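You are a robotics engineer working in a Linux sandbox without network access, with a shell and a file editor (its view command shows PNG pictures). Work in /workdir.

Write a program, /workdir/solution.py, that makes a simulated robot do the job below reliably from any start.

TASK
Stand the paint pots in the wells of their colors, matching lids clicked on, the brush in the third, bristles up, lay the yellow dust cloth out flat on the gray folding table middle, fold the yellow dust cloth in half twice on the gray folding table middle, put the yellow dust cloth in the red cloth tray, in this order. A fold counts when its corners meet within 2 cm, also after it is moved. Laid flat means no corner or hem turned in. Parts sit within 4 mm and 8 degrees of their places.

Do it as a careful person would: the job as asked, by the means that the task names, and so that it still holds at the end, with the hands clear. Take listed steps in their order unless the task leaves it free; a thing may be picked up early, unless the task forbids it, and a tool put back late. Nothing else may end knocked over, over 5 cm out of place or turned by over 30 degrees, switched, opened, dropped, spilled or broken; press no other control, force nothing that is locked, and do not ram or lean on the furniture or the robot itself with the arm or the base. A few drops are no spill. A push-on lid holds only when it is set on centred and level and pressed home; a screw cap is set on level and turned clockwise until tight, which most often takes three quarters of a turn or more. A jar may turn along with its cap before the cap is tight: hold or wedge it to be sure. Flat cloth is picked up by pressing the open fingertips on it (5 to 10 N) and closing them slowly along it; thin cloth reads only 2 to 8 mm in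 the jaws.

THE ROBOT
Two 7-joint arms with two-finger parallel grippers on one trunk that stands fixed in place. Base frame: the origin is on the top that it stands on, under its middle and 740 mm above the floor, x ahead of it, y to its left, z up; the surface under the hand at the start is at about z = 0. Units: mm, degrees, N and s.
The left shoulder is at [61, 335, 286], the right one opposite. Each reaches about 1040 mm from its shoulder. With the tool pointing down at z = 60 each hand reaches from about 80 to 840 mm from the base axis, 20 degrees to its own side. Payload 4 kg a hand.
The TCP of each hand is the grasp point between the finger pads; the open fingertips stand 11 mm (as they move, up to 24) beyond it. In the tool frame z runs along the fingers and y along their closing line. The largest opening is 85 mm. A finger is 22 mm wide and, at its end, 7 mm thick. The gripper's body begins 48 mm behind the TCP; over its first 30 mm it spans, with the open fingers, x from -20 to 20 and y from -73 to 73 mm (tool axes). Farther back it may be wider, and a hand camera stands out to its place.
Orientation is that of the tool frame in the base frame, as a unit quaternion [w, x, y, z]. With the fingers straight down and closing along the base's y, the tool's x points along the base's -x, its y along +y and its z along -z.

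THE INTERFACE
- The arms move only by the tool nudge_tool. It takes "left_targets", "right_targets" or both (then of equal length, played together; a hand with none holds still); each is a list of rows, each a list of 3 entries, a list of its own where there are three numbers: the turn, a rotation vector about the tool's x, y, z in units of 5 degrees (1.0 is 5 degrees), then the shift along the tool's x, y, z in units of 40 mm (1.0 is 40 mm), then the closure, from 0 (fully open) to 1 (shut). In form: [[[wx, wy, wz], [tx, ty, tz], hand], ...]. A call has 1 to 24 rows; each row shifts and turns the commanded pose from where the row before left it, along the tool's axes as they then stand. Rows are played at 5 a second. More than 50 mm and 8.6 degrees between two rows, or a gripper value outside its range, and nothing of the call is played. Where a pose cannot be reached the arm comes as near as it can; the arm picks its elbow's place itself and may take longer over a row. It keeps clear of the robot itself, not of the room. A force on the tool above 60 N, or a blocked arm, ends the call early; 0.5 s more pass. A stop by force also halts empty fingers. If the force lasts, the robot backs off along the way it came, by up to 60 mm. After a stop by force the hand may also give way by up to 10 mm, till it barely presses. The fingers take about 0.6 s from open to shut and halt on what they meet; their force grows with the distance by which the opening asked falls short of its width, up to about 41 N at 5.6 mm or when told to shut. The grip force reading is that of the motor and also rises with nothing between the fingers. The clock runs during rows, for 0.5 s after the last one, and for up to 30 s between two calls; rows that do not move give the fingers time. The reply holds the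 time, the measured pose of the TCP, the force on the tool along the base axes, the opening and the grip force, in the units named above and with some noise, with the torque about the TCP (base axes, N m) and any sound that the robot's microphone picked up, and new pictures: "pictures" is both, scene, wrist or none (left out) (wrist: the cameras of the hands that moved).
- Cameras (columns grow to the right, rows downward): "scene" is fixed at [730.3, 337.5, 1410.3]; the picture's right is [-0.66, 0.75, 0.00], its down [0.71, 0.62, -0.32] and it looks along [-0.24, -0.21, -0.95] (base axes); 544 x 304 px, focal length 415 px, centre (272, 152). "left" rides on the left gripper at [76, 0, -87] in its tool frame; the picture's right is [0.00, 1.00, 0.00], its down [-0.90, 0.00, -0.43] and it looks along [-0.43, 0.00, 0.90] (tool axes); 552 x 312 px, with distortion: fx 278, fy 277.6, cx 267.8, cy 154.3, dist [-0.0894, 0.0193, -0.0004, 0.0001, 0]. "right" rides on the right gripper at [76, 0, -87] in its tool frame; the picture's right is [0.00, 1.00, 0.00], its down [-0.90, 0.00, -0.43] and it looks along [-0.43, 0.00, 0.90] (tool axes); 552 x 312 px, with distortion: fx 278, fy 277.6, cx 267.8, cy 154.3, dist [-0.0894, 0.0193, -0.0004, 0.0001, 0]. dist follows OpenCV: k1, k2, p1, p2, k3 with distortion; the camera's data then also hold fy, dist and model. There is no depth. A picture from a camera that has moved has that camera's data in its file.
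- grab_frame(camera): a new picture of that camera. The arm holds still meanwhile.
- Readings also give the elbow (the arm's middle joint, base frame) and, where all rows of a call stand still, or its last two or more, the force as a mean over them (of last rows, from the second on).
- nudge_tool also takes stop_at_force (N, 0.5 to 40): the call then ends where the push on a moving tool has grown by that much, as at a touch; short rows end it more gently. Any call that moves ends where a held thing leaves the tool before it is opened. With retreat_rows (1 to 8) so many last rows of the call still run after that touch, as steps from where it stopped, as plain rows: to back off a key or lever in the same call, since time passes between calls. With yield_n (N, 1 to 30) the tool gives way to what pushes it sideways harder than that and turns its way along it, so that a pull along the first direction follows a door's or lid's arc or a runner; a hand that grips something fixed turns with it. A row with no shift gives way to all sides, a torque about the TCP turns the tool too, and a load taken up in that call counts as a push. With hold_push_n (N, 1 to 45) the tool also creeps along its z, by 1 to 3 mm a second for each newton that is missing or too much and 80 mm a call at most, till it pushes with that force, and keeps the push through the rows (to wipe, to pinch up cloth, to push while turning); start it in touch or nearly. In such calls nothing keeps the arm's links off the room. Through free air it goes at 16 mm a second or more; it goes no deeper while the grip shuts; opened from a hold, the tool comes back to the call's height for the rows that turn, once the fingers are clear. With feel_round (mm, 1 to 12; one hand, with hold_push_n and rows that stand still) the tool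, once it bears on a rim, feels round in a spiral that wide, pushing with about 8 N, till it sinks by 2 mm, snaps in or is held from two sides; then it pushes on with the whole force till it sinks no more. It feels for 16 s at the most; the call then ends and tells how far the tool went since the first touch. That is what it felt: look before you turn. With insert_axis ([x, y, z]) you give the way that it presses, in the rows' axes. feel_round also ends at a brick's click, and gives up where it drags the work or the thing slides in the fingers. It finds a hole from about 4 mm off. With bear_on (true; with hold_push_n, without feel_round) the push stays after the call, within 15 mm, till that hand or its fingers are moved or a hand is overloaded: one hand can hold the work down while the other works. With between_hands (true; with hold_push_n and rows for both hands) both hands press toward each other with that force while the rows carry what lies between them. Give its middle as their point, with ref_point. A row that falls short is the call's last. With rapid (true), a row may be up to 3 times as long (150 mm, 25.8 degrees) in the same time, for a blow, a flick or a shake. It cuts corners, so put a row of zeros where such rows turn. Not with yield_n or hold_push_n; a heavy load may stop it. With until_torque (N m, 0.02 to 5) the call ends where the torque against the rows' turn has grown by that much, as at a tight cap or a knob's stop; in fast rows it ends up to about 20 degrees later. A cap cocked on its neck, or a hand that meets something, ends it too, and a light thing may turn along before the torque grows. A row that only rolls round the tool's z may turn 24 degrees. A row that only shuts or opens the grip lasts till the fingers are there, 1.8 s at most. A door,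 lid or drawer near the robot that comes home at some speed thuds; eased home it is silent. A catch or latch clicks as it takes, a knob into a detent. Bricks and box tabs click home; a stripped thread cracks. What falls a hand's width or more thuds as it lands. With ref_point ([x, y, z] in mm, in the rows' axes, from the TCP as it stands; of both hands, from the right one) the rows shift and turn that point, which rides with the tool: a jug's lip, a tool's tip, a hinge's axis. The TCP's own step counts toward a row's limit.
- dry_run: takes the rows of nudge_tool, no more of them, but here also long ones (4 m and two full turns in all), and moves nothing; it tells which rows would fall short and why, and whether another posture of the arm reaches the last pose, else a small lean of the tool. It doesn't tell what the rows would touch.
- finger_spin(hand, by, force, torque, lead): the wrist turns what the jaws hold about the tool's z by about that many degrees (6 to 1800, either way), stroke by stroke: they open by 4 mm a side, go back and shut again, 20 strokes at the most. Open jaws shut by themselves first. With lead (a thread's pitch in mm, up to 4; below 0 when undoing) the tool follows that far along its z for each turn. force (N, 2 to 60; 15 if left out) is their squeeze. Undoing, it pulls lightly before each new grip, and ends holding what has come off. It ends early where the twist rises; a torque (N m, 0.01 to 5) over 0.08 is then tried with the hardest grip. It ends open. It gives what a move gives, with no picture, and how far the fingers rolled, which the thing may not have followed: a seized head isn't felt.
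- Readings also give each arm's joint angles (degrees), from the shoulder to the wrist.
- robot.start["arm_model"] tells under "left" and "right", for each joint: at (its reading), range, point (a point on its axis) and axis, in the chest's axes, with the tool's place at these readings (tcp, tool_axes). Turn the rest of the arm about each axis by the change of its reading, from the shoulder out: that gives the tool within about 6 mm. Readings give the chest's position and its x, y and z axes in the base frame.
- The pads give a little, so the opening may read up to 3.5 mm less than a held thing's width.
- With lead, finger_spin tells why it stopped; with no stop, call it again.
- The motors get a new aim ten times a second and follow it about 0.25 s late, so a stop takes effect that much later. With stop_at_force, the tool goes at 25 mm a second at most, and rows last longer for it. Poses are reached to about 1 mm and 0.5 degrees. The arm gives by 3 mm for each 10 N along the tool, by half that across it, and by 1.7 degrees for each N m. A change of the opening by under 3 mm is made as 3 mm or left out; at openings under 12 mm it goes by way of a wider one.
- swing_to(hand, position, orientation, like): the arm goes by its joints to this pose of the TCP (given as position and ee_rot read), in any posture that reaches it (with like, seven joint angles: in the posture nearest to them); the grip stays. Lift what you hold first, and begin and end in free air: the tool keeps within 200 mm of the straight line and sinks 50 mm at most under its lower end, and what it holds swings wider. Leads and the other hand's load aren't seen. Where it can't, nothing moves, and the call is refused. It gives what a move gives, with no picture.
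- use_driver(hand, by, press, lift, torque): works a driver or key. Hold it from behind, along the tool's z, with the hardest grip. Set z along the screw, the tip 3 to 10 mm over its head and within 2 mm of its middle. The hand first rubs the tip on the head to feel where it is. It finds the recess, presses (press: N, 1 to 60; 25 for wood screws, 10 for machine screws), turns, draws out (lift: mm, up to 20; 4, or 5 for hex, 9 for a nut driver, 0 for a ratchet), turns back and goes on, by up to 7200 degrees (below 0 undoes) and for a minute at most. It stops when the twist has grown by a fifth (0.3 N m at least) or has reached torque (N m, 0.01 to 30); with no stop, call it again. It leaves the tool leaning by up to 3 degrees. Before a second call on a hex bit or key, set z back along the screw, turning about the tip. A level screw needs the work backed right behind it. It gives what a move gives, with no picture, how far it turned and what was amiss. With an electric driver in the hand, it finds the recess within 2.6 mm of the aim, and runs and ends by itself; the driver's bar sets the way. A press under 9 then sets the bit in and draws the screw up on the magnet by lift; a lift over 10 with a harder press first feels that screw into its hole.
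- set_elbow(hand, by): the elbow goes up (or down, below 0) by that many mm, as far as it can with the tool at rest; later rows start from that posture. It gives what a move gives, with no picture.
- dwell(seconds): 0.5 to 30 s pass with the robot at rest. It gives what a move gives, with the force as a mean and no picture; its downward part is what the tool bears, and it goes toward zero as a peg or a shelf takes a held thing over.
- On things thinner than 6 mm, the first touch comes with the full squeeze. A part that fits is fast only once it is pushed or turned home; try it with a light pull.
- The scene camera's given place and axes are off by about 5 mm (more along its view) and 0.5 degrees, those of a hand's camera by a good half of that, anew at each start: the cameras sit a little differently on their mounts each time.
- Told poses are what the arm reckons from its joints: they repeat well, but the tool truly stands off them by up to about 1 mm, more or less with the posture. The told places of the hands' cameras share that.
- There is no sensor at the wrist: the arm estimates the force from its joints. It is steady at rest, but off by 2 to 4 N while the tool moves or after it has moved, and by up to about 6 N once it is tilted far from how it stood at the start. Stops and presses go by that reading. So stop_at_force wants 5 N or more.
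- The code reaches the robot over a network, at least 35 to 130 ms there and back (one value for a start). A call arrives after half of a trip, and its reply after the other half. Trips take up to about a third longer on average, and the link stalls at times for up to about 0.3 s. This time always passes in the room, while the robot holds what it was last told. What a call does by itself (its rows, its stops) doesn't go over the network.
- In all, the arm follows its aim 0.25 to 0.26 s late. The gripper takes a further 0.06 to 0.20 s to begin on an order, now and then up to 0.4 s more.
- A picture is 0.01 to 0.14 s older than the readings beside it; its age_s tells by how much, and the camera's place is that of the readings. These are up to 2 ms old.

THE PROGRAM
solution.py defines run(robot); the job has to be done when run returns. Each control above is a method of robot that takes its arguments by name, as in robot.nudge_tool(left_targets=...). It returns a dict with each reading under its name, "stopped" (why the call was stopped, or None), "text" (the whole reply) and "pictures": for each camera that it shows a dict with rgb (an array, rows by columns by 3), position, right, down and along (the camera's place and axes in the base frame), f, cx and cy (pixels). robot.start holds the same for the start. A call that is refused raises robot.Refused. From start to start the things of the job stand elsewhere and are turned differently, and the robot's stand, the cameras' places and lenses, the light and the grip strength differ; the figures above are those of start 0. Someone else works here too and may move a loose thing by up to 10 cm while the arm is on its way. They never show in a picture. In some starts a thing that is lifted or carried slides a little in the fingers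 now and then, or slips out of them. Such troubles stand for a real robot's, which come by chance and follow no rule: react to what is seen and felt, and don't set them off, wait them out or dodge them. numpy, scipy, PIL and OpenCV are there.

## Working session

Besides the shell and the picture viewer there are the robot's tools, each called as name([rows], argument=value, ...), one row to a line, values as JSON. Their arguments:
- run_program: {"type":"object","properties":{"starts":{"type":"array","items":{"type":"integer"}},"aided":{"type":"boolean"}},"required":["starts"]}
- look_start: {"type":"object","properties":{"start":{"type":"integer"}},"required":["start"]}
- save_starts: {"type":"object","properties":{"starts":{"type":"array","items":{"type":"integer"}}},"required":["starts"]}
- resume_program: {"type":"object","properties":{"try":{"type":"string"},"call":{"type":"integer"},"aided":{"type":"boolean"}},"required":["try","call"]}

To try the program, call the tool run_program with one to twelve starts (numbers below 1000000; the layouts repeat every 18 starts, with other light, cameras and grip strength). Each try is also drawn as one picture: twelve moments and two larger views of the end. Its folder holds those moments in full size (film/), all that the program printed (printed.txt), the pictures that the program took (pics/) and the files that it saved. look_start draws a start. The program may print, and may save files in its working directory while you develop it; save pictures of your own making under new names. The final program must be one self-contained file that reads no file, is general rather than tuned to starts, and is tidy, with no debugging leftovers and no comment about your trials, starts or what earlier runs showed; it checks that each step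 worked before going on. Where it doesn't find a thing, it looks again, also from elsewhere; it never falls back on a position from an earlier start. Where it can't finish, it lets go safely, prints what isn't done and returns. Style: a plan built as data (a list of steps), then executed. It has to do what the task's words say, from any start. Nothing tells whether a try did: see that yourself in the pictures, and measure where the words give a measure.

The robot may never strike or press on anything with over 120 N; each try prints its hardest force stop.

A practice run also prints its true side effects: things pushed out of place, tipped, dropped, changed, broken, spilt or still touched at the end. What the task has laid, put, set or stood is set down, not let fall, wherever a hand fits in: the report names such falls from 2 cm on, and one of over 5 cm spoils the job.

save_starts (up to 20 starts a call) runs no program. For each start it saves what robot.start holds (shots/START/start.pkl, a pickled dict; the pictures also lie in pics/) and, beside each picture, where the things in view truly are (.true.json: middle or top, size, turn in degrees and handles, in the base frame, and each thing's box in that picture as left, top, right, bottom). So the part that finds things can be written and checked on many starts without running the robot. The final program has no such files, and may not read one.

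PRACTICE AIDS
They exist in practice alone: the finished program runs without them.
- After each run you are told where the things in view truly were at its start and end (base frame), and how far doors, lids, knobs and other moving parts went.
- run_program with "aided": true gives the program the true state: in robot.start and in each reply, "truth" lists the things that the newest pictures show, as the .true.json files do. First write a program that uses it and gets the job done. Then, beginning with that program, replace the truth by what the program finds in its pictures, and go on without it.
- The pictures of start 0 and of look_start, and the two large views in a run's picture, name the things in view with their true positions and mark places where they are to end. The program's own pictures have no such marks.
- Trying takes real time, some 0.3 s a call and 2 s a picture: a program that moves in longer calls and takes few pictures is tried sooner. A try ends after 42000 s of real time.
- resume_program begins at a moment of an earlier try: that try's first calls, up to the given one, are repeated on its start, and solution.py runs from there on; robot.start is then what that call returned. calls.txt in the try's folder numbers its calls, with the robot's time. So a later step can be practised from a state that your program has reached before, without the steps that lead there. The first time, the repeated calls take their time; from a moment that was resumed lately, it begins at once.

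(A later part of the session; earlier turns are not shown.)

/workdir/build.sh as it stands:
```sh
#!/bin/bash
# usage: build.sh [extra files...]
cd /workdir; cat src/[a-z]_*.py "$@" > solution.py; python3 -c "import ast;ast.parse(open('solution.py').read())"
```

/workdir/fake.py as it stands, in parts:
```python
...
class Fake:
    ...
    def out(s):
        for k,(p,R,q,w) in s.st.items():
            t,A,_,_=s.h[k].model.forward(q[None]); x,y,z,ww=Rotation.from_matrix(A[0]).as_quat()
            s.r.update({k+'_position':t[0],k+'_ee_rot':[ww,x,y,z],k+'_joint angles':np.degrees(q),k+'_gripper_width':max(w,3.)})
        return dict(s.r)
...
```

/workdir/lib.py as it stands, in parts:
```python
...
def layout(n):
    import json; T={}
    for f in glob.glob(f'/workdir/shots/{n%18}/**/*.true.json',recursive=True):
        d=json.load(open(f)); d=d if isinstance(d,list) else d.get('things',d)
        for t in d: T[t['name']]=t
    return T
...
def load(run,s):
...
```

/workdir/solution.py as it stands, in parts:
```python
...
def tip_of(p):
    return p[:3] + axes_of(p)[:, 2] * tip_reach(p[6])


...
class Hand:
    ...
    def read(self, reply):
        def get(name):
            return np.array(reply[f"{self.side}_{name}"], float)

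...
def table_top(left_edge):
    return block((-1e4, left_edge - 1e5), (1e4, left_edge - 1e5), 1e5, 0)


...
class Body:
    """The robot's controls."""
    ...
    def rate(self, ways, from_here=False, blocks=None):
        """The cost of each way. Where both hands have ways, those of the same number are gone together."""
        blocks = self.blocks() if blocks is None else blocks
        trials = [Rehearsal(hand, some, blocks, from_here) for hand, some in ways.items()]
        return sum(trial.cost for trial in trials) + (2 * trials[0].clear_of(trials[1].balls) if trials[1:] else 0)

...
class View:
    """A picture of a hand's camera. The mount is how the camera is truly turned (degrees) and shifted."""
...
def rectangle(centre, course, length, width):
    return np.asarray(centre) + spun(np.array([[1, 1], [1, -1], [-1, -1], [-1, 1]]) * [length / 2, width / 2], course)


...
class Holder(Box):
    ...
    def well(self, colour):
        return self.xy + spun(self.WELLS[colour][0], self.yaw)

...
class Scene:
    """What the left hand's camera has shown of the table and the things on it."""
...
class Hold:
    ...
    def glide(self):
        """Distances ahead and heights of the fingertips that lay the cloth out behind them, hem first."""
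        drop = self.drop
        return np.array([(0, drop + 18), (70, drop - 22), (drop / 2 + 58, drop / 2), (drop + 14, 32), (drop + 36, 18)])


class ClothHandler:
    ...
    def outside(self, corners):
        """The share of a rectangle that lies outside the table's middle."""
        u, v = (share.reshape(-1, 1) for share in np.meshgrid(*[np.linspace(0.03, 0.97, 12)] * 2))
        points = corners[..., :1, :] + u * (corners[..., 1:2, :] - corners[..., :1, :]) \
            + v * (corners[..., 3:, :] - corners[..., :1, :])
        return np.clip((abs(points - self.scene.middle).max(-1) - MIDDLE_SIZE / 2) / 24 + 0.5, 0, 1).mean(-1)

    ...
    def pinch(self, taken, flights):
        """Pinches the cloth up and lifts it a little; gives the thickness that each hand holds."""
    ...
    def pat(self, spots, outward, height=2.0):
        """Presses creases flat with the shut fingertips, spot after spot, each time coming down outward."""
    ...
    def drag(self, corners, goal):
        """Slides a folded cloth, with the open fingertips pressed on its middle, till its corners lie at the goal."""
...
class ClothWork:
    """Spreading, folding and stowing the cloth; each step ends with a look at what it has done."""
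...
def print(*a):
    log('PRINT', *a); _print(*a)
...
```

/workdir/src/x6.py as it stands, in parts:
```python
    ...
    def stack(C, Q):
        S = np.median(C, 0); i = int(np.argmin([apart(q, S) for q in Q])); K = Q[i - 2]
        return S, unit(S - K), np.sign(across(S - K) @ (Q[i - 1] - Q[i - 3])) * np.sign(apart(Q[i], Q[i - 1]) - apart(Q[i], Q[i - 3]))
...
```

```bash
cd /workdir && cat src/f_sheet.py src/i_main.py src/dev.py src/dev2.py src/x8.py t_fake.py fake.py t_first.py t_corn.py lib.py
```

```text
# ---------------------------------------------------------------- seeing the cloth

CLOTH = np.array([330.0, 270.0])


def fit_line(points):
    """A point on the line through these points, its direction, and how far they stray from it."""
    dx, dy, x, y = cv2.fitLine(np.float32(points), cv2.DIST_HUBER, 0.7, 0.01, 0.01)[:, 0].astype(float)
    along = np.array([dx, dy]) * np.sign(np.array([dx, dy]) @ (points[-1] - points[0]))
    return np.array([x, y]), along, float(np.std((points - (x, y)) @ across(along)))


def crossing(first, second):
    normal = across(second[1])
    return first[0] + first[1] * ((second[0] - first[0]) @ normal) / (first[1] @ normal + 1e-9)


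@dataclasses.dataclass(eq=False)
class Corner:
    """A point of the outline that may be one of the cloth's corners."""
    xy: np.ndarray
    sides: tuple                # the headings in which the outline leaves it, anticlockwise and clockwise
    index: int
    trust: float


class Sheet:
    """The cloth as one picture shows it from above: its outline runs anticlockwise, a point to each mm."""

    def __init__(self, view, near, reach=330, z=2.0):
        self.grid, colours, seen = view.plan(z, near, reach, 1.0)
        self.shade = colours[..., 0]
        red, blue = colours[..., 1], colours[..., 2]
        yellow = (blue < -0.52) & (red < 0.6) & (red < -0.45 * blue) & seen
        sheen = (blue < -0.3) & (red < -0.45 * blue) & (red > 0) & (self.shade > 0) & seen
        found = blobs(opened(closed(yellow | sheen & closed(yellow, 12), 2), 2), 2500)
        if not found:
            raise Trouble("the cloth is not in sight")
        self.mask = ndimage.binary_fill_holes(found[0])
        border = max(cv2.findContours(self.mask.astype(np.uint8), cv2.RETR_EXTERNAL, cv2.CHAIN_APPROX_NONE)[0], key=len)[:, 0]
        self.whole = ndimage.minimum_filter(seen, 9, mode="constant")[border[:, 1], border[:, 0]].mean() > 0.985
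        points = ndimage.gaussian_filter1d(self.grid[border[:, 1], border[:, 0]], 1.5, axis=0, mode="wrap")
        points = points[::int(np.sign(cv2.contourArea(np.float32(points), True)))]
        run = np.r_[0, np.cumsum(np.linalg.norm(np.diff(points, axis=0), axis=1))]
        self.outline = np.array([np.interp(np.arange(run[-1]), run, column) for column in points.T]).T
        self.area, self.centre = float(self.mask.sum()), self.grid[self.mask].mean(0)

    def stretch(self, first, last):
        return self.outline.take(np.arange(first, last), 0, mode="wrap")

    def quad(self):
        """The four-sided figure that fits the outline; its first side is a long one."""
        box = rectangle(*box_round(self.outline))[::-1]
        box = np.roll(box, int(apart(box[0], box[1]) < apart(box[1], box[2])), 0)
        lines = []
        for a, b in zip(box, np.roll(box, -1, 0)):
            along, depth = ((self.outline - a) @ np.c_[unit(b - a), across(unit(b - a))]).T
            mine = (depth < 45) & (along > 14) & (along < apart(a, b) - 14)
            lines.append(fit_line(self.outline[mine][np.argsort(along[mine])]) if mine.sum() > 20 else (a, unit(b - a)))
        return np.array([crossing(lines[i - 1], lines[i]) for i in range(4)])

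    def flaws(self, size):
        """How far the outline is from a rectangle of this size, in mm: in its sides' lengths, and at its worst point."""
        quad = self.quad()
        lengths = np.linalg.norm(np.roll(quad, -1, 0) - quad, axis=1)
        sides = np.array([block(a, b, 0, 0) for a, b in zip(quad, np.roll(quad, 1, 0))])
        cut = np.linalg.norm(self.outline[:, None] - quad, axis=2).min(0)
        return lengths - np.tile(size, 2), max(cut.max(), plan_gap(self.outline, sides).min(1).max())

    def fits(self, size, share, slack, flaw):
        """Whether it covers this share of a rectangle, with its sides and its worst point no farther off than so many mm."""
        lengths, worst = self.flaws(size)
        return self.area > share * np.prod(size) and abs(lengths).max() < slack and worst < flaw

    @property
    def folded(self):
        """Whether it is small and square like a cloth that is folded."""
        return self.area < 0.6 * np.prod(CLOTH) and self.area > 0.88 * np.prod(box_round(self.outline)[2:])

    def roughness(self, region):
        """The steepest changes of shade within a region, in per cent for each mm."""
        slopes = np.hypot(*np.gradient(cv2.GaussianBlur(self.shade, (0, 0), 1.8)))
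        return 100 * float(np.percentile(slopes[region], 97)) if region.any() else math.inf

    def inside(self, margin):
        return cv2.distanceTransform(self.mask.astype(np.uint8), cv2.DIST_L2, 3) > margin

    def corners(self):
        """The outline's points that look most like a corner lying flat: sharp, square, straight-sided and smooth."""
        before, after = (np.roll(self.outline, step, 0) - self.outline for step in (14, -14))
        angles = np.degrees(np.arctan2(after[:, 0] * before[:, 1] - after[:, 1] * before[:, 0], (after * before).sum(1))) % 360
        inside, corners = self.inside(4), []
        for i in np.flatnonzero((angles == ndimage.minimum_filter1d(angles, 41, mode="wrap")) & (angles < 135)):
            first, second = fit_line(self.stretch(i - 30, i - 4)), fit_line(self.stretch(i + 5, i + 31))
            angle = 180 - wrap(bearing(second[1]) - bearing(first[1]))
            blunt = min(apart(crossing(first, second), self.outline[i]), 8.0)
            inward = bearing(second[1] - first[1])
            rough = self.roughness(inside & (np.linalg.norm(self.grid - self.outline[i], axis=2) < 42))
            doubt = ((angle - 90) / 22) ** 2 + (max(0.0, blunt - 2) / 2.5) ** 2 + ((first[2] + second[2]) / 1.2) ** 2 \
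                + min(3.0, (rough / 2.5) ** 2)
            corners.append(Corner(self.outline[i] - heading(inward) * min(blunt, 2.5),
                                  (bearing(second[1]), bearing(-first[1])), i, math.exp(-doubt / 2)))
        return sorted(corners, key=lambda corner: -corner.trust)


# ---------------------------------------------------------------- the job

@dataclasses.dataclass
class Step:
    """A step of the job. Where it fails, the job goes on from the step that is named, or else from the next one."""
    words: str
    action: object
    back_to: str = None
    vital: bool = False


def make_plan(scene):
    parts, cloth = PartHandler(scene), ClothWork(scene)
    flat = "lay the cloth out flat"
    return [Step("find the things", scene.survey, "find the things", vital=True),
            *[Step(words, functools.partial(parts.fit_in, name)) for words, name in (
                ("stand the cream pot in its well", "cream pot"), ("stand the green pot in its well", "green pot"),
                ("click the cream lid on", "cream lid"), ("click the green lid on", "green lid"),
                ("stand the brush in the third well", "brush"))],
            Step(flat, cloth.lay_flat, flat, vital=True),
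            Step("fold the cloth in half", cloth.fold_once, flat, vital=True),
            Step("fold the cloth in half again", cloth.fold_again, flat, vital=True),
            Step("put the cloth in the tray", cloth.stow, flat, vital=True)]


def clear_away(body):
    """Lowers whatever the hands still hold, lets go and takes them up out of the way."""
    for hand in body.hands:
        with contextlib.suppress(Trouble, body.robot.Refused):
            if hand.aim[6] < 5 and hand.opening > 0.8:
                body.play(Path(hand).up(min(-1, 20 - tip_of(hand.aim)[2]), speed=25), stop_at_force=8)
            if hand.aim[6] < 40 or tip_of(hand.aim)[2] < SAFE_HEIGHT:
                body.play(Path(hand).grip(max(44, hand.aim[6]), 3).up(max(1, SAFE_HEIGHT - tip_of(hand.aim)[2])))


def execute(plan, body, repeats=5):
    """Goes through the plan; gives the steps that are not done."""
    index, undone = 0, []
    while index < len(plan):
        step = plan[index]
        try:
            step.action()
        except (Trouble, body.robot.Refused) as trouble:
            print(f"{step.words}: {trouble}")
            clear_away(body)
            if step.back_to and repeats:
                index, repeats = [other.words for other in plan].index(step.back_to), repeats - 1
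                continue
            if step.vital:
                return undone + plan[index:]
            undone.append(step)
        index += 1
    return undone


def run(robot):
    body = Body(robot)
    undone = execute(make_plan(Scene(body)), body)
    clear_away(body)
    print("not done: " + "; ".join(step.words for step in undone) if undone else "all done")

# ---------------------------------------------------------------- DEV
import pickle, time, os, sys, traceback
np.set_printoptions(precision=1, suppress=True, linewidth=200)
_play, _swing = Body.play, Body.swing
START = int(os.getcwd().split('start')[-1].split('_')[0]) if 'start' in os.getcwd().split('/')[-1] else -1
def log(*a):
    with open('log.txt', 'a') as f: _print(*a, file=f)
_print = print
def print(*a):
    log('PRINT', *a); _print(*a)
def _state(self, h, want):
    log('    ', h.side[0], ' '.join(f'{v:.1f}' for v in h.pose), '| err', ' '.join(f'{v:.1f}' for v in (h.pose - want)[:4]), '| F', ' '.join(f'{v:.1f}' for v in h.force), '| q', *np.degrees(h.joints).round().astype(int))
def _text(self):
    extra = [l for l in self.reply['text'].split('\n') if not l.startswith(('left', 'right', 'chest', 'clock', 'stopped', 'stops so'))]
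    if extra: log('     TEXT', extra)
def _who(n=2):
    f, names = sys._getframe(n), []
    while f and len(names) < 3: names.append(f.f_code.co_name); f = f.f_back
    return '<'.join(names)
def _logged(self, path, **o):
    t = time.time(); want = dict(zip(path.hands, path.ends()))
    r = _play(self, path, **o)
    log(f"[{self.reply['clock']:.1f}] {_who()} rows {len(path.rows[path.hands[0]])-1} real {time.time()-t:.0f} {o or ''} {(r or '')[:110]}")
    for h in path.hands: _state(self, h, want[h])
    _text(self)
    return r
def _swung(self, hand, goal):
    t = time.time(); r = _swing(self, hand, goal)
    log(f"[{self.reply['clock']:.1f}] SWING real {time.time()-t:.0f} {r or ''}"); _state(self, hand, goal); _text(self)
    return r
_arrived = Body.arrived
def _elbowed(self, goals):
    q = {h: h.joints.copy() for h in goals}; t = self.reply['clock']; r = _arrived(self, goals)
    if t != self.reply['clock'] or not r: log(f"[{self.reply['clock']:.1f}] ELBOW", '' if r else 'ASTRAY', *[f'{h.side} {np.degrees(q[h]).round()} -> {np.degrees(h.joints).round()}' for h in goals])
    return r
Body.play, Body.swing, Body.arrived = _logged, _swung, _elbowed
SHOTS = []
class Spy:
    """keeps every picture with the truth beside it"""
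    def __init__(self, robot): self.r = robot; self.scene = None; self.tag = ''
    def __getattr__(self, n): return getattr(self.r, n)
    def grab_frame(self, camera):
        r = self.r.grab_frame(camera=camera); T = {t['name']: t for t in r.get('truth', [])}; sc = self.scene
        sh = dict(n=len(SHOTS), tag=self.tag or _who(3), camera=camera, pic=r['pictures'][camera], truth=T, opening={h.side: h.opening for h in sc.body.hands}, poses={h.side: h.pose.copy() for h in sc.body.hands},
                  mount=sc.mount.copy(), gray=sc.gray, pose=sc.hand.pose.copy(), clock=sc.body.reply['clock'])
        SHOTS.append(dict(truth=T, tag=sh['tag'])); self.tag = ''
        with open('shots.pk', 'ab') as f: pickle.dump(sh, f)
        c = T.get('yellow dust cloth')
        log('SHOT', sh['n'], sh['tag'], *(('CLOTH', np.array(c['own_corners']).astype(int).tolist(), 'open', c['lies_open'], 'top', c['top_z']) if c else ()))
        return r
def spied(robot):
    spy = Spy(robot); init = Scene.__init__
    def __init__(self, body): init(self, body); spy.scene = self
    Scene.__init__ = __init__
    return spy
def last(name):
    return next((s['truth'][name] for s in SHOTS[::-1] if name in s['truth']), None)
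class Cap(BaseException): pass
_run, _take = run, Body.take
def _capped(self, reply):
    r = _take(self, reply)
    if reply['clock'] > CAP: raise Cap()
    return r
Body.take = _capped
def cloth_line(tag):
    c = SHOTS[-1]['truth'].get('yellow dust cloth')
    if not c: return f'{tag} no truth'
    C = np.array(c['own_corners']); d = lambda i, j: int(round(np.linalg.norm(C[i] - C[j])))
    return f"{tag} n{len(SHOTS) - 1} open {c['lies_open']} top {c['top_z']:.0f} z {C[:, 2].astype(int).tolist()} 03:{d(0, 3)} 12:{d(1, 2)} 01:{d(0, 1)} 23:{d(2, 3)} 02:{d(0, 2)} 13:{d(1, 3)}"
def watch(cls, name, shoot=None, show=None):
    f = getattr(cls, name)
    def g(self, *a, **k):
        r = f(self, *a, **k)
        for cam in shoot or ():
            self.body.robot.tag = name; self.body.robot.grab_frame(camera=cam)
        log('EV', round(self.body.reply['clock']), name, show(self, r, *a) if show else '', cloth_line('|') if shoot or name == 'see' else '')
        return r
    setattr(cls, name, g)
def _sheet(self, s, *a):
    size = CLOTH if s.area > 60000 or a[0] > 400 else HALF if s.area > 32000 else QUARTER; l, w = s.flaws(size)
    return f"{'' if s.whole else 'PART '}share {s.area / np.prod(size):.2f} sides {l.round().astype(int).tolist()} worst {w:.0f} rough {s.roughness(s.inside(7)):.1f}"
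def _plan(self, p, hold):
    c = last('yellow dust cloth'); C = np.array(c['own_corners'])[:, :2] if c else np.zeros((4, 2))
    at = [f'{np.argmin(d)}@{d.min():.0f}' for g in hold.grips for d in [np.linalg.norm(C - g.xy, axis=1)]]
    return f"{at} span {hold.span:.0f} " + (f"cost {p[0]:.0f} at {p[3].mean(0).round().astype(int).tolist()} course {bearing(p[3][0] - p[3][3]):.0f}" if p else 'none')
watch(ClothWork, 'see', show=_sheet)
watch(ClothHandler, 'plan', show=_plan)
watch(ClothHandler, 'pinch', show=lambda s, r, *a: r)
watch(ClothHandler, 'pat', shoot=['left'])
watch(ClothHandler, 'drag')
_out = Body.play_out
def _outed(self, path):
    r = _out(self, path); who = _who(2)
    if who.startswith(('fold_again', 'stow')):
        for h in path.hands: self.robot.tag = 'in ' + who.split('<')[0]; self.robot.grab_frame(camera=h.side)
        log('ev', who.split('<')[0], [h.opening for h in path.hands], 'LEFT' if r else '', cloth_line('|'))
    elif r: log('EV left the tool', who)
    return r
Body.play_out = _outed
def run(robot):
    vary(LIST.index(START) if START in LIST else 0)
    try: _run(spied(robot))
    except Cap: log('EV CAP'); _print('CAP')
    except Exception: log('CRASH', traceback.format_exc()); _print('CRASH')
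LIST = [0, 1, 2, 3, 4, 5, 7, 8, 9, 12, 13, 16]
CAP = 520
def vary(V):
    ClothWork.SWEEP, ClothWork.TURN_LEAN = (('lean', 40.), ('level', 10.))[V % 2]
    ClothWork.BIAS = (-2., (3., 3., 0.)[V // 2 % 3])
    log('VARIANT', ClothWork.SWEEP, ClothWork.BIAS)
import sys,os,time
os.environ['OMP_NUM_THREADS']='1'
import lib,numpy as np,cv2
from fake import Fake
src=open('solution.py').read(); os.makedirs('/tmp/fk',exist_ok=True)
def heap_view(n):
    if os.path.exists(f'/workdir/runs/005_start{n}/shots.pkl'):
        sh=[x for x in lib.shots('005',n) if x['tag']=='top']
        if sh:
            v=lib.View(sh[0]['pic'],85,np.zeros(6),np.ones(3)); v.balance(np.median(v.rgb[v.clear>0],0)); return v
for n in map(int,sys.argv[1:]):
    M={}; exec(src,M); globals().update({k:v for k,v in M.items() if k in 'Body Scene ClothWork ClothHandler rectangle spun Trouble table_top Sheet Corner bearing unit tip_of'.split()})
    r=Fake(n,M); b=Body(r); sc=Scene(b); T=r.T; hc=np.array(T['pot holder']['centre'][:2]); sc.middle=hc-(400,34); b.table=table_top(sc.middle[1]+450)
    sc.holder.xy=hc; sc.tray.xy=np.array(T['red cloth tray']['centre'][:2]); sc.tray.yaw=T['red cloth tray']['yaw']; sc.tray.find=lambda *a:True
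    for p in sc.parts.values(): p.xy=sc.holder.well(p.colour); p.foot=47 if 'lid' in p.name else 5
    st=dict(poly=None); hv=heap_view(n); C=np.array(T['yellow dust cloth']['own_corners'])[:,:2]
    if hv is None: st['poly']=C; st['true']=True
    class V:
        def plan(s,z,centre,reach,step):
            if st['poly'] is None: return hv.plan(z,centre,reach,step)
            line=np.arange(-reach,reach+.5); g=np.stack(np.meshgrid(centre[0]+line,centre[1]+line,indexing='ij'),-1); m=np.zeros(g.shape[:2],'u1')
            cv2.fillPoly(m,[np.round(st['poly']-g[0,0])[:,::-1].astype('i4')],1)
            return g,(m[...,None]*np.array([0,.24,-1.3])).astype('f4'),np.ones(m.shape,bool)
    sc.shoot=V
    W=ClothWork(sc); H=W.handler; lay,drag,pinch,plan,pe,tf=H.lay,H.drag,H.pinch,H.plan,W.pat_end,W.tray_flight; out=[]
    def _plan(hold):
        t=time.time(); p=plan(hold); k='fold1' if hold.body is None else f'{len(hold.grips)}c'
        out.append(f"{k}:"+(f"{p[0]:.0f} at {p[3].mean(0).round().astype(int)} c{bearing(p[3][0]-p[3][3]):.0f} out{H.outside(p[3]):.2f}" if p else 'none')+f' {time.time()-t:.0f}s'); st['hold']=hold; return p
    def _lay(p):
        lay(p); Q=p[3]; u=unit(Q[0]-Q[3]); L=163 if st['hold'].body is None else 600-st['hold'].width
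        st['poly']=rectangle(Q.mean(0),bearing(u),L,st['hold'].width) if len(p[1])==2 else np.array([(Q[0]+Q[1])/2,Q[0]*.4+Q[3]*.6,(Q[2]+Q[3])/2,Q[1]*.6+Q[2]*.4]); return True
    def _pinch(taken,fl):
        pinch(taken,fl)
        if next(iter(taken.values()))[0].scoop:
            h=W.corners; st['poly']=np.array([(h[0]+h[3])/2,(h[1]+h[2])/2,h[2],h[3]]); out.append(f'fold2:{W.turn_over(h,44)[0]:.0f}')
        return np.array([6.,6.])
    def _drag(c,g): drag(c,g); st['poly']=g; out.append('drag')
    def _tf():
        k,o=tf(); st['poly']=rectangle(sc.tray.xy,sc.tray.yaw,163,135); out.append(f'tray:{b.rate({b.left:k[None]})[0]:.0f}'); return k,o
    H.plan,H.lay,H.pinch,H.drag,W.tray_flight=_plan,_lay,_pinch,_drag,_tf
    sw=r.swing_to
    def _sw(**k): out.append('SWING'); return sw(**k)
    r.swing_to=_sw; pat=H.pat
    def _pat(*a):
        t=r.r['clock']; pat(*a)
        if t==r.r['clock']: out.append('NOPAT')
    H.pat=_pat
    try:
        for f in (W.lay_flat,W.fold_once,W.fold_again,W.stow): f()
    except Trouble as t: out.append(f'TROUBLE {t}')
    print(n,'' if hv else '(true)',sc.middle.astype(int),round(r.r['clock']),'s |',' | '.join(out),flush=True)
"""A kinematic stand-in for the robot, to check plans offline."""
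import pickle,numpy as np
from scipy.spatial.transform import Rotation
class Fake:
    class Refused(Exception): pass
    def __init__(s,n,M,truth=None):
        import glob,json
        s.start=pickle.load(open(f'/workdir/shots/{n%18}/start.pkl','rb')); s.M=M
        T={}
        for f in glob.glob(f'/workdir/shots/{n%18}/**/*.true.json',recursive=True):
            d=json.load(open(f)); d=d if isinstance(d,list) else d.get('things',d)
            for t in d: T[t['name']]=t
        s.T=T; s.start['truth']=list(T.values()); s.r=dict(s.start); s.r['text']=''; s.r['stopped']=None; s.r['clock']=0.
        s.h={k:M['Hand'](k,s.start) for k in('left','right')}
        s.st={k:[h.pose[:3].copy(),M['axes_of'](h.pose),h.joints.copy(),85.] for k,h in s.h.items()}
    def out(s):
        for k,(p,R,q,w) in s.st.items():
            t,A,_,_=s.h[k].model.forward(q[None]); x,y,z,ww=Rotation.from_matrix(A[0]).as_quat()
            s.r.update({k+'_position':t[0],k+'_ee_rot':[ww,x,y,z],k+'_joint angles':np.degrees(q),k+'_gripper_width':max(w,3.)})
        return dict(s.r)
    def nudge_tool(s,left_targets=None,right_targets=None,**o):
        for k,rows in(('left',left_targets),('right',right_targets)):
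            if rows is None: continue
            assert 1<=len(rows)<=24
            p,R,q,w=s.st[k]
            for a,t,c in rows:
                assert np.linalg.norm(a)*5<=8.6 and np.linalg.norm(t)*40<=50,(a,t)
                p=p+R@np.array(t)*40; R=R@Rotation.from_rotvec(np.array(a)*5,degrees=True).as_matrix(); w=85*(1-c)
                q=s.h[k].model.follow(q[None],s.M['pose_of'](p,R,0,w)[None],12)[0][0]
            s.st[k]=[p,R,q,w]
        s.r['clock']+=len(left_targets or right_targets)*.2+.6
        return s.out()
    def _up(s,k):
        p,R,q,w=s.st[k]; s.h[k].read(s.out()); s.st[k][2]=s.h[k].model.upright(s.h[k].pose[None])[0]
    def set_elbow(s,hand,by): s._up(hand); s.r['clock']+=2; return s.out()
    def swing_to(s,hand,position,orientation,like):
        w,x,y,z=orientation; s.st[hand][:3]=np.array(position),Rotation.from_quat([x,y,z,w]).as_matrix(),np.radians(like); s.r['clock']+=6; return s.out()
    def grab_frame(s,camera): return dict(pictures=s.start['pictures'],truth=list(s.T.values()),text='')
from t_corn import *
D=data(); first={}
for d in D:
    run,rest=d[0].split('/'); s=int(rest.split(':')[0])
    if abs(np.array(layout(s)['yellow dust cloth']['own_corners'])-d[2]).max()<12: first.setdefault(s%18,[]).append(d)
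if __name__=='__main__':
    ims=[]
    for L in sorted(first):
        n,s,C,c=first[L][0]
        im,to=sheet_img(s,f"{L} {n}",half=175,res=1.0,C=C)
        for k in s.corners()[:7]:
            cv2.putText(im,f'{k.trust*100:.0f}',to(k.xy-heading(k.inward)*14+(-6,8)),0,.45,(0,255,0),1); cv2.circle(im,to(k.xy),4,(0,255,0),1)
        ims.append(im)
    mont(ims,'v/a.png',5); print(sorted(first))
import pickle,sys
from lib import *
def data():
    out=[]
    for n,d,c in pickle.load(open('data.pk','rb')):
        v=View.__new__(View); v.__dict__=d; C=np.array(c['own_corners'])
        s=Sheet(v,np.array(c['centre'][:2]) if 'centre' in c else C.mean(0)[:2]); s.view=v; out.append((n,s,C,c))
    return out
if __name__=='__main__':
    D=[d for d in data() if d[3]['lies_open']<0.9 and not d[1].folded]; print(len(D)); ims=[]; last=None; keep=[]
    for d in D:
        if last is None or abs(d[2]-last).max()>25: keep.append(d)
        last=d[2]
    a,b=int(sys.argv[1]),int(sys.argv[2]); print(len(keep))
    for n,s,C,c in keep[a:b]:
        im,to=sheet_img(s,f"{n} {c['lies_open']}",half=240,res=1.6,C=C)
        for k in s.corners()[:7]:
            cv2.putText(im,f'{k.trust*100:.0f}',to(k.xy-heading(k.inward)*22+(-6,12)),0,.4,(0,255,0),1); cv2.circle(im,to(k.xy),4,(0,255,0),1)
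        ims.append(im)
    mont(ims,'v/a.png',6)
import glob,pickle,numpy as np,cv2
from mont import mont
exec(''.join(open(f).read() for f in sorted(glob.glob('/workdir/src/[a-z]_*.py'))))
np.set_printoptions(precision=2,suppress=True,linewidth=200)
STARTS=(12,28,48,46,84,64,120,138,156,174,192,210)
def shots(run,s): return pickle.load(open(f'/workdir/runs/{run}_start{s}/shots.pkl','rb'))
def gray_of(S):
    sh=S[0]; v=View(sh['pic'],85,np.zeros(6),np.ones(3)); g,_,ok=v.plan(0,(500,340),140,5); return np.median(sample(v.rgb,v.pixels(np.dstack([g,0*g[...,0]])))[ok],0)
def view_of(sh,gray,mount=np.zeros(6)): return View(sh['pic'],sh['opening'][sh['camera']],mount,gray)
def canvas(v,k=2,gain=110): return cv2.resize(np.clip(v.light[...,::-1]*gain,0,255).astype('u1'),None,fx=k,fy=k,interpolation=cv2.INTER_CUBIC)
def dots(im,px,col=(255,0,0),k=2,r=1):
    for p in np.reshape(px,(-1,2)): cv2.circle(im,tuple(np.round(((p+.5)*k-.5)*16).astype(int).tolist()),r*16,col,-1,cv2.LINE_AA,4)
def all_parts(): return [Pot('green paint pot','green'),Pot('cream paint pot','cream'),Lid('green pot lid','green'),Lid('cream pot lid','cream'),Brush('stubby touch-up brush','handle')]
def layout(n):
    import json; T={}
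    for f in glob.glob(f'/workdir/shots/{n%18}/**/*.true.json',recursive=True):
        d=json.load(open(f)); d=d if isinstance(d,list) else d.get('things',d)
        for t in d: T[t['name']]=t
    return T
def sheet_img(sh,label='',half=230,res=1.15,C=None,extra=None):
    c=sh.centre; g=np.arange(-half,half,res); X,Y=np.meshgrid(c[0]-g,c[1]-g,indexing='ij'); v=sh.view
    im=np.clip(sample(v.light,v.pixels(np.dstack([X,Y,0*X+2])))[...,::-1]*140,0,255).astype('u1').copy()
    to=lambda p:(int(round((c[1]-p[1]+half)/res)),int(round((c[0]-p[0]+half)/res)))
    for p in sh.outline[::5]: cv2.circle(im,to(p),0,(0,0,255),-1)
    for k,p in enumerate(C if C is not None else []): cv2.circle(im,to(p),2,(255,0,0),-1); cv2.putText(im,str(k),to(np.array(p[:2])+(-12,0)),0,.4,(255,255,255))
    cv2.putText(im,label,(3,12),0,.45,(255,255,0),1)
    return im,to
def load(run,s):
    out=[]
    with open(f'/workdir/runs/{run}_start{s}/shots.pk','rb') as f:
        while True:
            try: out.append(pickle.load(f))
            except EOFError: break
    for sh in out:
        if sh['gray'] is None and len(out)>1: sh['gray']=out[1]['gray']
    return out
def seen(sh): return View(sh['pic'],sh['opening'][sh['camera']],sh['mount'],sh['gray'])
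def starts_of(run): return sorted(int(d.split('start')[1]) for d in glob.glob(f'/workdir/runs/{run}_start*') if d.split('start')[1].isdigit())
```

```bash
cd /workdir && cat src/c_sight.py && sed -n 1,120p src/e_parts.py
```

```text
# ---------------------------------------------------------------- pictures
# A colour is three logarithms, taken against the table's own gray: brightness, red over green, blue over green.

PALETTE = {name: (np.array(mean), np.array(spread)) for name, (mean, spread) in {
    "table": ((-0.05, 0.0, 0.0), (0.4, 0.04, 0.04)),
    "white": ((0.2, 0.02, -0.02), (0.4, 0.06, 0.06)),
    "green": ((-0.35, -0.26, -0.22), (0.5, 0.09, 0.1)),
    "cream": ((0.25, 0.08, -0.15), (0.4, 0.05, 0.06)),
    "wood": ((-0.68, 0.31, -0.21), (0.35, 0.1, 0.09)),
    "handle": ((-0.15, 0.26, -0.48), (0.4, 0.09, 0.15)),
    "bristles": ((-0.85, 0.18, -0.18), (0.4, 0.07, 0.08)),
    "red": ((-0.6, 0.98, -0.25), (0.6, 0.28, 0.2)),
    "yellow": ((-0.4, 0.24, -1.3), (1.0, 0.12, 0.38))}.items()}


def likeness(colours, name):
    mean, spread = PALETTE[name]
    return np.exp(-0.25 * ((((colours - mean) / spread) ** 2).sum(-1)) ** 1.5 / 2)


def sample(image, pixels):
    """The picture's values at these columns and rows."""
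    count = pixels.size // 2
    table = np.resize(np.float32(pixels), (count // 256 + 1, 256, 2))
    values = cv2.remap(image, table, None, cv2.INTER_LINEAR, borderMode=cv2.BORDER_CONSTANT)
    return values.reshape((-1,) + image.shape[2:])[:count].reshape(pixels.shape[:-1] + image.shape[2:])


class View:
    """A picture of a hand's camera. The mount is how the camera is truly turned (degrees) and shifted."""

    def __init__(self, picture, opening, mount, gray):
        self.told_place = np.array(picture["position"], float)
        self.told_axes = Rotation.from_matrix(np.array([picture[axis] for axis in ("right", "down", "along")]).T).as_matrix()
        self.focal = np.array([picture["f"], picture.get("fy", picture["f"])])
        self.centre = np.array([picture["cx"], picture["cy"]])
        self.dist = np.array(picture.get("dist", np.zeros(5)), float)
        self.rgb = cv2.GaussianBlur(picture["rgb"].astype(np.float32), (0, 0), 0.7)
        self.mount(mount)
        self.balance(gray)
        self.clear = self.past_fingers(opening)

    def mount(self, mount):
        self.axes = self.told_axes @ Rotation.from_rotvec(mount[:3], degrees=True).as_matrix()
        self.place = self.told_place + self.told_axes @ mount[3:]

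    def balance(self, gray):
        self.light = self.rgb / np.float32(gray)
        logs = np.log(self.light + 0.02)
        self.colours = np.dstack([logs[..., 1], logs[..., 0] - logs[..., 1], logs[..., 2] - logs[..., 1]])

    def past_fingers(self, opening):
        """1 where neither the picture's border nor the camera's own hand is in the way."""
        clear = np.zeros(self.rgb.shape[:2], np.uint8)
        clear[2:-2, 2:-2] = 1
        tip, half = tip_reach(opening), opening / 2
        c, s = heading(CAMERA_TILT)
        boxes = (((14, half - 2.5, half + 11, tip + 3), (14, half - 2.5, half + 11, tip - 40)),
                 ((15, half + 4, half + 17, tip - 9), (17, half + 2, half + 22, tip - 42)),
                 ((19, half + 1, half + 23, tip - 42), (23, 0, half / 2 + 50, -70)))
        for side, box in itertools.product((-1, 1), boxes):
            points = np.array([(sign * x, side * y, z) for x, *ys, z in box for y in ys for sign in (-1, 1)])
            local = (points - CAMERA_PLACE) @ np.array([[0, 1, 0], [-c, 0, -s], [-s, 0, c]]).T
            cv2.fillConvexPoly(clear, cv2.convexHull(self.lens(local, 3.0).round().astype(np.int32)), 0)
        return clear.astype(np.float32)

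    def lens(self, local, widest=1.7):
        k1, k2, p1, p2, k3 = self.dist
        flat = local[..., :2] / np.maximum(local[..., 2:], 1.0)
        x, y = flat[..., 0], flat[..., 1]
        r2 = np.minimum(x * x + y * y, widest)
        gain = 1 + r2 * (k1 + r2 * (k2 + r2 * k3))
        bent = np.stack([x * gain + 2 * p1 * x * y + p2 * (r2 + 2 * x * x),
                         y * gain + 2 * p2 * x * y + p1 * (r2 + 2 * y * y)], -1)
        return np.clip(bent * self.focal + self.centre, -3000, 3000)

    def pixels(self, points):
        return self.lens((points - self.place) @ self.axes)

    def at(self, points):
        """The colours at these places, and whether they are in sight."""
        pixels = self.pixels(points)
        return sample(self.colours, pixels), sample(self.clear, pixels) > 0.99

    def plan(self, z, centre, reach, step):
        """The picture laid onto a level plane: the grid's places, their colours, and whether they are in sight."""
        line = np.arange(-reach, reach + step / 2, step)
        grid = np.stack(np.meshgrid(centre[0] + line, centre[1] + line, [z], indexing="ij"), -1)[:, :, 0]
        return grid[..., :2], *self.at(grid)

    def edges(self, points, inward, names, reach):
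        """Looks for edges across an outline. Gives each point's pixel, the way across, and the edge strengths along it.

        An edge counts as far as the colour that is named lies on its inward side."""
        pixels = self.pixels(points)
        normals = self.pixels(points + inward[:, 0]) - pixels
        tangents = self.pixels(points + inward[:, 1]) - pixels
        tangents /= np.maximum(np.linalg.norm(tangents, axis=1, keepdims=True), 1e-9)
        square = tangents[:, ::-1] * [-1, 1]
        normals = square * np.sign((square * normals).sum(1, keepdims=True))
        line = pixels[:, None] + normals[:, None] * np.arange(-reach - 1, reach + 3.1, 0.5)[:, None]
        light = sum(sample(self.light, line + tangents[:, None] * aside) for aside in (-1.5, 0, 1.5)) / 3
        step = light[:, 4:-4] - light[:, :-8]
        shade = step.mean(-1, keepdims=True)
        strength = np.sqrt(shade[..., 0] ** 2 + 4 * ((step - shade) ** 2).sum(-1))
        inside, clear = sample(self.colours, line[:, 7:-1]), sample(self.clear, line)
        for name in set(names) - {None}:
            named = np.array([other == name for other in names])
            strength[named] *= ndimage.maximum_filter1d(likeness(inside[named], name), 7, axis=1) ** 0.5
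            if name == "white":
                strength[named] *= shade[named, :, 0] > 0
        return pixels, normals, strength * (clear[:, :-8] * clear[:, 8:] > 0.99)


class Outline:
    """Points on a thing's edges, each with a step inward and a step along the edge, and the colour inside."""

    def __init__(self):
        self.points, self.steps, self.names = np.zeros((0, 3)), np.zeros((0, 2, 3)), []

    def add(self, points, inward, along, name):
        points = np.reshape(points, (-1, 3))
        steps = np.stack([np.broadcast_to(step, points.shape) for step in (inward, along)], 1)
        self.points, self.steps = np.vstack([self.points, points]), np.vstack([self.steps, steps])
        self.names += [name] * len(points)
        return self

    def arc(self, centre, radius, name, side, degrees=(0, 360), count=40):
        """The named colour lies outside (side is 1), inside (-1), above (2) or below (-2)."""
        angles = np.radians(degrees[0] + (np.arange(count) + 0.5) / count * (degrees[1] - degrees[0]))
        out = np.c_[np.cos(angles), np.sin(angles), 0 * angles]
        return self.add(centre + out * radius, out * side if abs(side) == 1 else (0, 0, side / 2),
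                        np.cross((0, 0, 1), out), name)

    def line(self, a, b, inward, name, count):
        return self.add(np.linspace(a, b, count + 2)[1:-1], inward, unit(np.subtract(b, a)), name)

    def placed(self, place):
        """The points and steps for a place: x, y, z, and a turn as a rotation vector in degrees."""
        turn = Rotation.from_rotvec(place[3:], degrees=True).as_matrix().T
        return self.points @ turn + place[:3], self.steps @ turn


def find_edges(view, outline, place, reach):
    """The nearest good edge for each point of the outline: its pixel, the way across it, and its weight."""
    pixels, normals, strength = view.edges(*outline.placed(place), outline.names, reach)
    offsets = np.linspace(-reach, reach, strength.shape[1])
    best = np.argmax(np.minimum(strength, 0.3 + strength / 8) * np.exp(-(offsets / reach) ** 2), 1)
    rows, inner = np.arange(len(best)), np.clip(best, 2, len(offsets) - 3)
    inner = np.clip(inner + np.argmax([strength[rows, inner + k] for k in (-1, 0, 1)], 0) - 1, 1, len(offsets) - 2)
    before, peak, after = (strength[rows, inner + k] for k in (-1, 0, 1))
    shift = np.clip((after - before) / np.maximum(2 * (2 * peak - before - after), 1e-6), -1, 1)
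    weight = np.clip((peak - 0.04) / 0.1, 0, 1) * (peak >= np.maximum(before, after))
    return pixels + normals * (offsets[inner] + shift / 2)[:, None], normals, weight


def fit_outline(view, outline, place, moves, reaches=(6, 3, 2)):
    """Moves an outline onto the picture's edges. Each row of moves is a likely change of its place.

    Gives the new place and the share of the points in sight that found an edge."""
    amounts = np.zeros(len(moves))
    for reach in reaches:
        found, normals, weight = find_edges(view, outline, place + amounts @ moves, reach)

        def misses(trial):
            return ((view.pixels(outline.placed(place + trial @ moves)[0]) - found) * normals).sum(1)

        for _ in range(3):
            miss = misses(amounts)
            slopes = np.array([(misses(amounts + step) - miss) / 0.01 for step in np.eye(len(moves)) * 0.01])
            pull = slopes * weight / (1 + (miss / (reach / 4)) ** 2)
            amounts = amounts - np.linalg.solve(pull @ slopes.T + np.eye(len(moves)), pull @ miss + amounts)
    best = place + amounts @ moves
    seen = view.at(outline.placed(best)[0])[1]
    return best, float((weight * (abs(misses(amounts)) < 1.0)).sum() / max(seen.sum(), len(seen) / 3))


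def search_outline(view, outline, places, reach=1.5):
    """These places, with those first at which the outline meets the most edges."""
    return sorted(places, key=lambda place: -np.minimum(
        view.edges(*outline.placed(place), outline.names, reach)[2].max(1), 0.25).sum())


# ---------------------------------------------------------------- looking about

SURVEY = (((430, 330), 450, 0), ((640, 300), 450, 0), ((540, 20), 430, -20))
FURTHER = (((560, 440), 340, 30), ((700, 160), 340, -10), ((340, 400), 340, 20), ((400, 130), 340, -20),
           ((700, 420), 340, 10), ((480, -120), 380, -40), ((260, 60), 400, -20))
HALF_TABLE = np.array([540.0, 450.0])


class Scene:
    """What the left hand's camera has shown of the table and the things on it."""

    def __init__(self, body):
        self.body, self.hand = body, body.left
        self.mount, self.gray = np.zeros(6), None
        self.holder, self.tray = Holder(), Tray()
        self.parts = {part.name: part for part in (
            Pot("cream pot", "cream"), Pot("green pot", "green"), Lid("cream lid", "cream"), Lid("green lid", "green"),
            Brush("brush", "handle"))}
        self.seated, self.heap, self.middle = [], [], None
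        body.things = self.blocks

    def blocks(self, without=()):
        things = [thing for thing in (self.holder, self.tray, *self.parts.values()) if thing not in without]
        return [piece for thing in things if thing.xy is not None for piece in thing.blocks] + self.heap

    def shoot(self):
        picture = self.body.robot.grab_frame(camera="left")["pictures"]["left"]
        view = View(picture, self.hand.opening, self.mount, np.ones(3) if self.gray is None else self.gray)
        if self.gray is None:
            colours = view.plan(0, view.place, 150, 5)[1].reshape(-1, 3)
            shade, red, blue = np.median(colours, 0)
            self.gray = np.exp(shade + np.array([red, 0, blue]))
            view.balance(self.gray)
        return view

    def look(self, xy, height, yaw=None, tilt=CAMERA_TILT, ahead=0.0):
        """A picture from above with this place so far ahead of its middle, taken in an easy pose near the one asked for."""
        hand = self.hand
        yaw = hand.outward(xy) / 2 if yaw is None else yaw
        options = np.array(list(itertools.product((0, -25, 25, -50, 50, -80, 80), (0, -8, 8, -16, 16, -24), (0, -40))))
        poses = np.array([view_pose(xy[:2] - heading(yaw + turn) * ahead, height + lower, yaw + turn, tilt + more)
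                          for turn, more, lower in options])
        costs = self.body.rate({hand: poses[:, None]}) + ((options / [50, 12, 40]) ** 2).sum(1)
        self.body.travel({hand: poses[np.argmin(costs)]})
        self.body.play(Path(hand).wait(1))
        return self.shoot()

    def follow_holder(self, view):
        seen = self.holder.find(view)
        for part in self.seated if seen else ():
            part.xy = self.holder.well(part.colour)
        return seen

    def assign(self, parts, views, near, reach, foot=0.0):
        """Seeks these parts round a place, no two of them on one spot; gives those that were found."""
        grid = np.mgrid[-reach:reach:4.0, -reach:reach:4.0].reshape(2, -1).T + near[:2]
        taken = [piece for thing in (self.holder, *self.parts.values()) if thing not in parts and thing.xy is not None
                 and not (foot and thing is self.holder) for piece in thing.blocks]
        grid = grid[plan_gap(grid, np.array(taken)).min(1) > 6] if taken else grid
        options = [[(score, xy) for score, xy in sightings(part, views, grid, foot) if score > part.LEAST_MATCH]
                   + [(0.0, None)] for part in parts]

        def worth(choice):
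            places = [xy for _, xy in choice if xy is not None]
            return sum(score for score, _ in choice) - any(apart(a, b) < 32 for a, b in itertools.combinations(places, 2))

        found = []
        for part, (_, xy) in zip(parts, max(itertools.product(*options), key=worth)):
            if xy is not None:
                part.xy, part.foot = xy, foot
                found.append(part)
        return found

    def mark_heap(self, views):
        """Notes where the crumpled cloth lies, to keep clear of it."""
        cells = np.zeros((0, 2))
        for view in views:
            grid, colours, seen = view.plan(10, (320, 80), 360, 6)
            cells = np.vstack([cells, grid[opened((likeness(colours, "yellow") > 0.4) & seen, 1)]])
        spots, counts = np.unique(np.round(cells / 45) * 45, axis=0, return_counts=True)
        self.heap = [block(xy, xy, 20, 35) for xy in spots[counts > 30]]

    def survey(self):
        """Finds the table's edges and all that stands on it, and learns how the camera sits."""
        body, parts = self.body, list(self.parts.values())
        body.travel({self.hand: view_pose(*SURVEY[0]), body.right: body.rest_pose(body.right)})
        views, calibrated = [], False
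        for count, spot in enumerate(SURVEY + FURTHER, 1):
            views.append(self.look(*spot))
            for box in (self.holder, self.tray):
                if box.xy is None or apart(box.xy, views[-1].place) < 200:
                    box.find(views[-1], views[-1].place, 400)
            if count < len(SURVEY) or self.holder.xy is None:
                continue
            if not calibrated:
                calibrated = self.calibrate()
                for view in views:
                    view.mount(self.mount)
            edges = table_edge(views, 0, (100, 480)), table_edge(views, 1, (280, 680))
            if len(self.assign(parts, views, np.array([520, 200]), 420)) == len(parts) and None not in edges \
                    and self.tray.xy is not None:
                break
        if self.holder.xy is None or None in edges:
            raise Trouble("the pot holder or the table's edges were not found")
        self.middle = np.array(edges) - HALF_TABLE
        body.table = table_top(edges[1])
        self.mark_heap(views)

    def calibrate(self):
        """Learns how the camera sits from pictures of the holder from four sides."""
        views = []
        for yaw, height, tilt in ((-100, 250, 20), (-10, 240, 25), (80, 250, 20), (10, 250, 5)):
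            views.append(self.look(self.holder.xy, height, yaw, tilt))
            self.holder.find(views[-1])
        mount, miss = self.holder.calibrate(views)
        if miss < 1.5:
            self.mount = mount
            views[-1].mount(mount)
```

```bash
cd /workdir && sed -i 's/heading(k.inward)/heading(bearing(heading(k.sides[0])+heading(k.sides[1])))/' t_corn.py t_first.py && cat > t_fake.py <<'EOF'
import sys,os,time,pickle
os.environ['OMP_NUM_THREADS']='1'
import lib,numpy as np,cv2
from fake import Fake
src=open('solution.py').read()
HV={}
for n,d,c in pickle.load(open('data.pk','rb')):
    s=int(n.split('/')[1].split(':')[0])
    if s%18 not in HV and abs(np.array(lib.layout(s)['yellow dust cloth']['own_corners'])-np.array(c['own_corners'])).max()<12:
        v=lib.View.__new__(lib.View); v.__dict__=d; HV[s%18]=v
for n in map(int,sys.argv[1:]):
    M={}; exec(src,M); globals().update({k:v for k,v in M.items() if k in 'Body Scene ClothWork ClothHandler rectangle spun Trouble table_top Sheet Corner bearing unit tip_of Stretch'.split()})
    r=Fake(n,M); b=Body(r); sc=Scene(b); T=r.T; hc=np.array(T['pot holder']['centre'][:2]); sc.middle=hc-(400,34); b.table=table_top(sc.middle[1]+450)
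    sc.holder.xy=hc; sc.tray.xy=np.array(T['red cloth tray']['centre'][:2]); sc.tray.yaw=T['red cloth tray']['yaw']; sc.tray.find=lambda *a:True
    for p in sc.parts.values(): p.xy=sc.holder.well(p.colour); p.foot=47 if 'lid' in p.name else 5
    st=dict(poly=None); hv=HV.get(n%18); C=np.array(T['yellow dust cloth']['own_corners'])[:,:2]
    if hv is None: st['poly']=C
    class V:
        def plan(s,z,centre,reach,step):
            if st['poly'] is None: return hv.plan(z,centre,reach,step)
            line=np.arange(-reach,reach+.5); g=np.stack(np.meshgrid(centre[0]+line,centre[1]+line,indexing='ij'),-1); m=np.zeros(g.shape[:2],'u1')
            cv2.fillPoly(m,[np.round(st['poly']-g[0,0])[:,::-1].astype('i4')],1)
            return g,(m[...,None]*np.array([0,.24,-1.3])).astype('f4'),np.ones(m.shape,bool)
    sc.shoot=V
    W=ClothWork(sc); H=W.handler; glide,drag,pinch,plan,tf=H.glide,H.drag,H.pinch,H.plan,W.tray_flight; out=[]
    def _plan(hold,held=False):
        t=time.time(); p=plan(hold,held); k='str' if isinstance(hold,Stretch) else 'fold' if hold.body is None else f'{len(hold.grips)}c'
        at=''.join(f'{np.argmin(d)}@{d.min():.0f} ' for g in hold.grips for d in [np.linalg.norm(C-g.xy,axis=1)]) if st['poly'] is None and not held else ''
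        out.append(f"{k}{'H' if held else ''}:{at}"+(f"{p.cost:.0f} at {p.shape.mean(0).round().astype(int)} c{p.course:.0f} out{H.outside(p.shape):.2f}" if p else 'none')+f' {time.time()-t:.0f}s'); return p
    def _glide(p):
        glide(p); Q=p.shape; h=p.hold
        if h.body is None: st['poly']=rectangle(Q.mean(0),p.course,h.length+4,h.width)
        elif len(h.grips)==2: w=270 if h.width<300 else 330; st['poly']=rectangle(Q.mean(0),p.course,600-w,w)
        else: st['poly']=np.array([(Q[0]+Q[1])/2,Q[0]*.4+Q[3]*.6,(Q[2]+Q[3])/2,Q[1]*.6+Q[2]*.4])
    def _pinch(fl,force):
        pinch(fl,force); return np.array([4.,4.])
    def _drag(c,g): drag(c,g); st['poly']=g; out.append('drag')
    def _tf():
        k,o=tf(); st['poly']=rectangle(sc.tray.xy,sc.tray.yaw,163,135); out.append(f'tray:{b.rate({b.left:k[None]})[0]:.0f}'); return k,o
    H.plan,H.glide,H.pinch,H.drag,W.tray_flight=_plan,_glide,_pinch,_drag,_tf
    nt=r.nudge_tool
    def _nt(left_targets=None,right_targets=None,**o):
        if o.get('stop_at_force')==6 and left_targets and right_targets:
            for a,c in zip(left_targets,right_targets):
                rep=nt([a],[c]); r.r['clock']-=.6
                tips=[tip_of(M['pose_of'](r.st[k][0],r.st[k][1],0,0)) for k in('left','right')]
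                if np.linalg.norm(tips[0]-tips[1])>246: rep['stopped']='force'; break
            return rep
        return nt(left_targets,right_targets,**o)
    r.nudge_tool=_nt
    sw=r.swing_to
    def _sw(**k): out.append('SWING'); return sw(**k)
    r.swing_to=_sw; pat=H.pat
    def _pat(*a):
        t=r.r['clock']; pat(*a)
        if t==r.r['clock']: out.append('NOPAT')
    H.pat=_pat
    try:
        for f in (W.lay_flat,W.fold_once,W.fold_again,W.stow): f()
    except M['Trouble'] as t: out.append(f'TROUBLE {t}')
    print(n,'' if hv else '(true)',sc.middle.astype(int),round(r.r['clock']),'s |',' | '.join(out),flush=True)
EOF
./build.sh && time python3 t_fake.py 12
```

```text
12  [250 100] 195 s | 2c:2@34 3@34 0 at [250 100] c-45 out0.01 2s | strH:1 at [300 100] c-75 out0.12 2s | 2cH:0 at [250 100] c-45 out0.01 1s | fold:1 at [270  70] c-15 out0.00 3s | fold:1 at [270  70] c-75 out0.00 2s | drag | drag | tray:0
real	0m15.752s
user	0m12.658s
sys	0m2.844s
```

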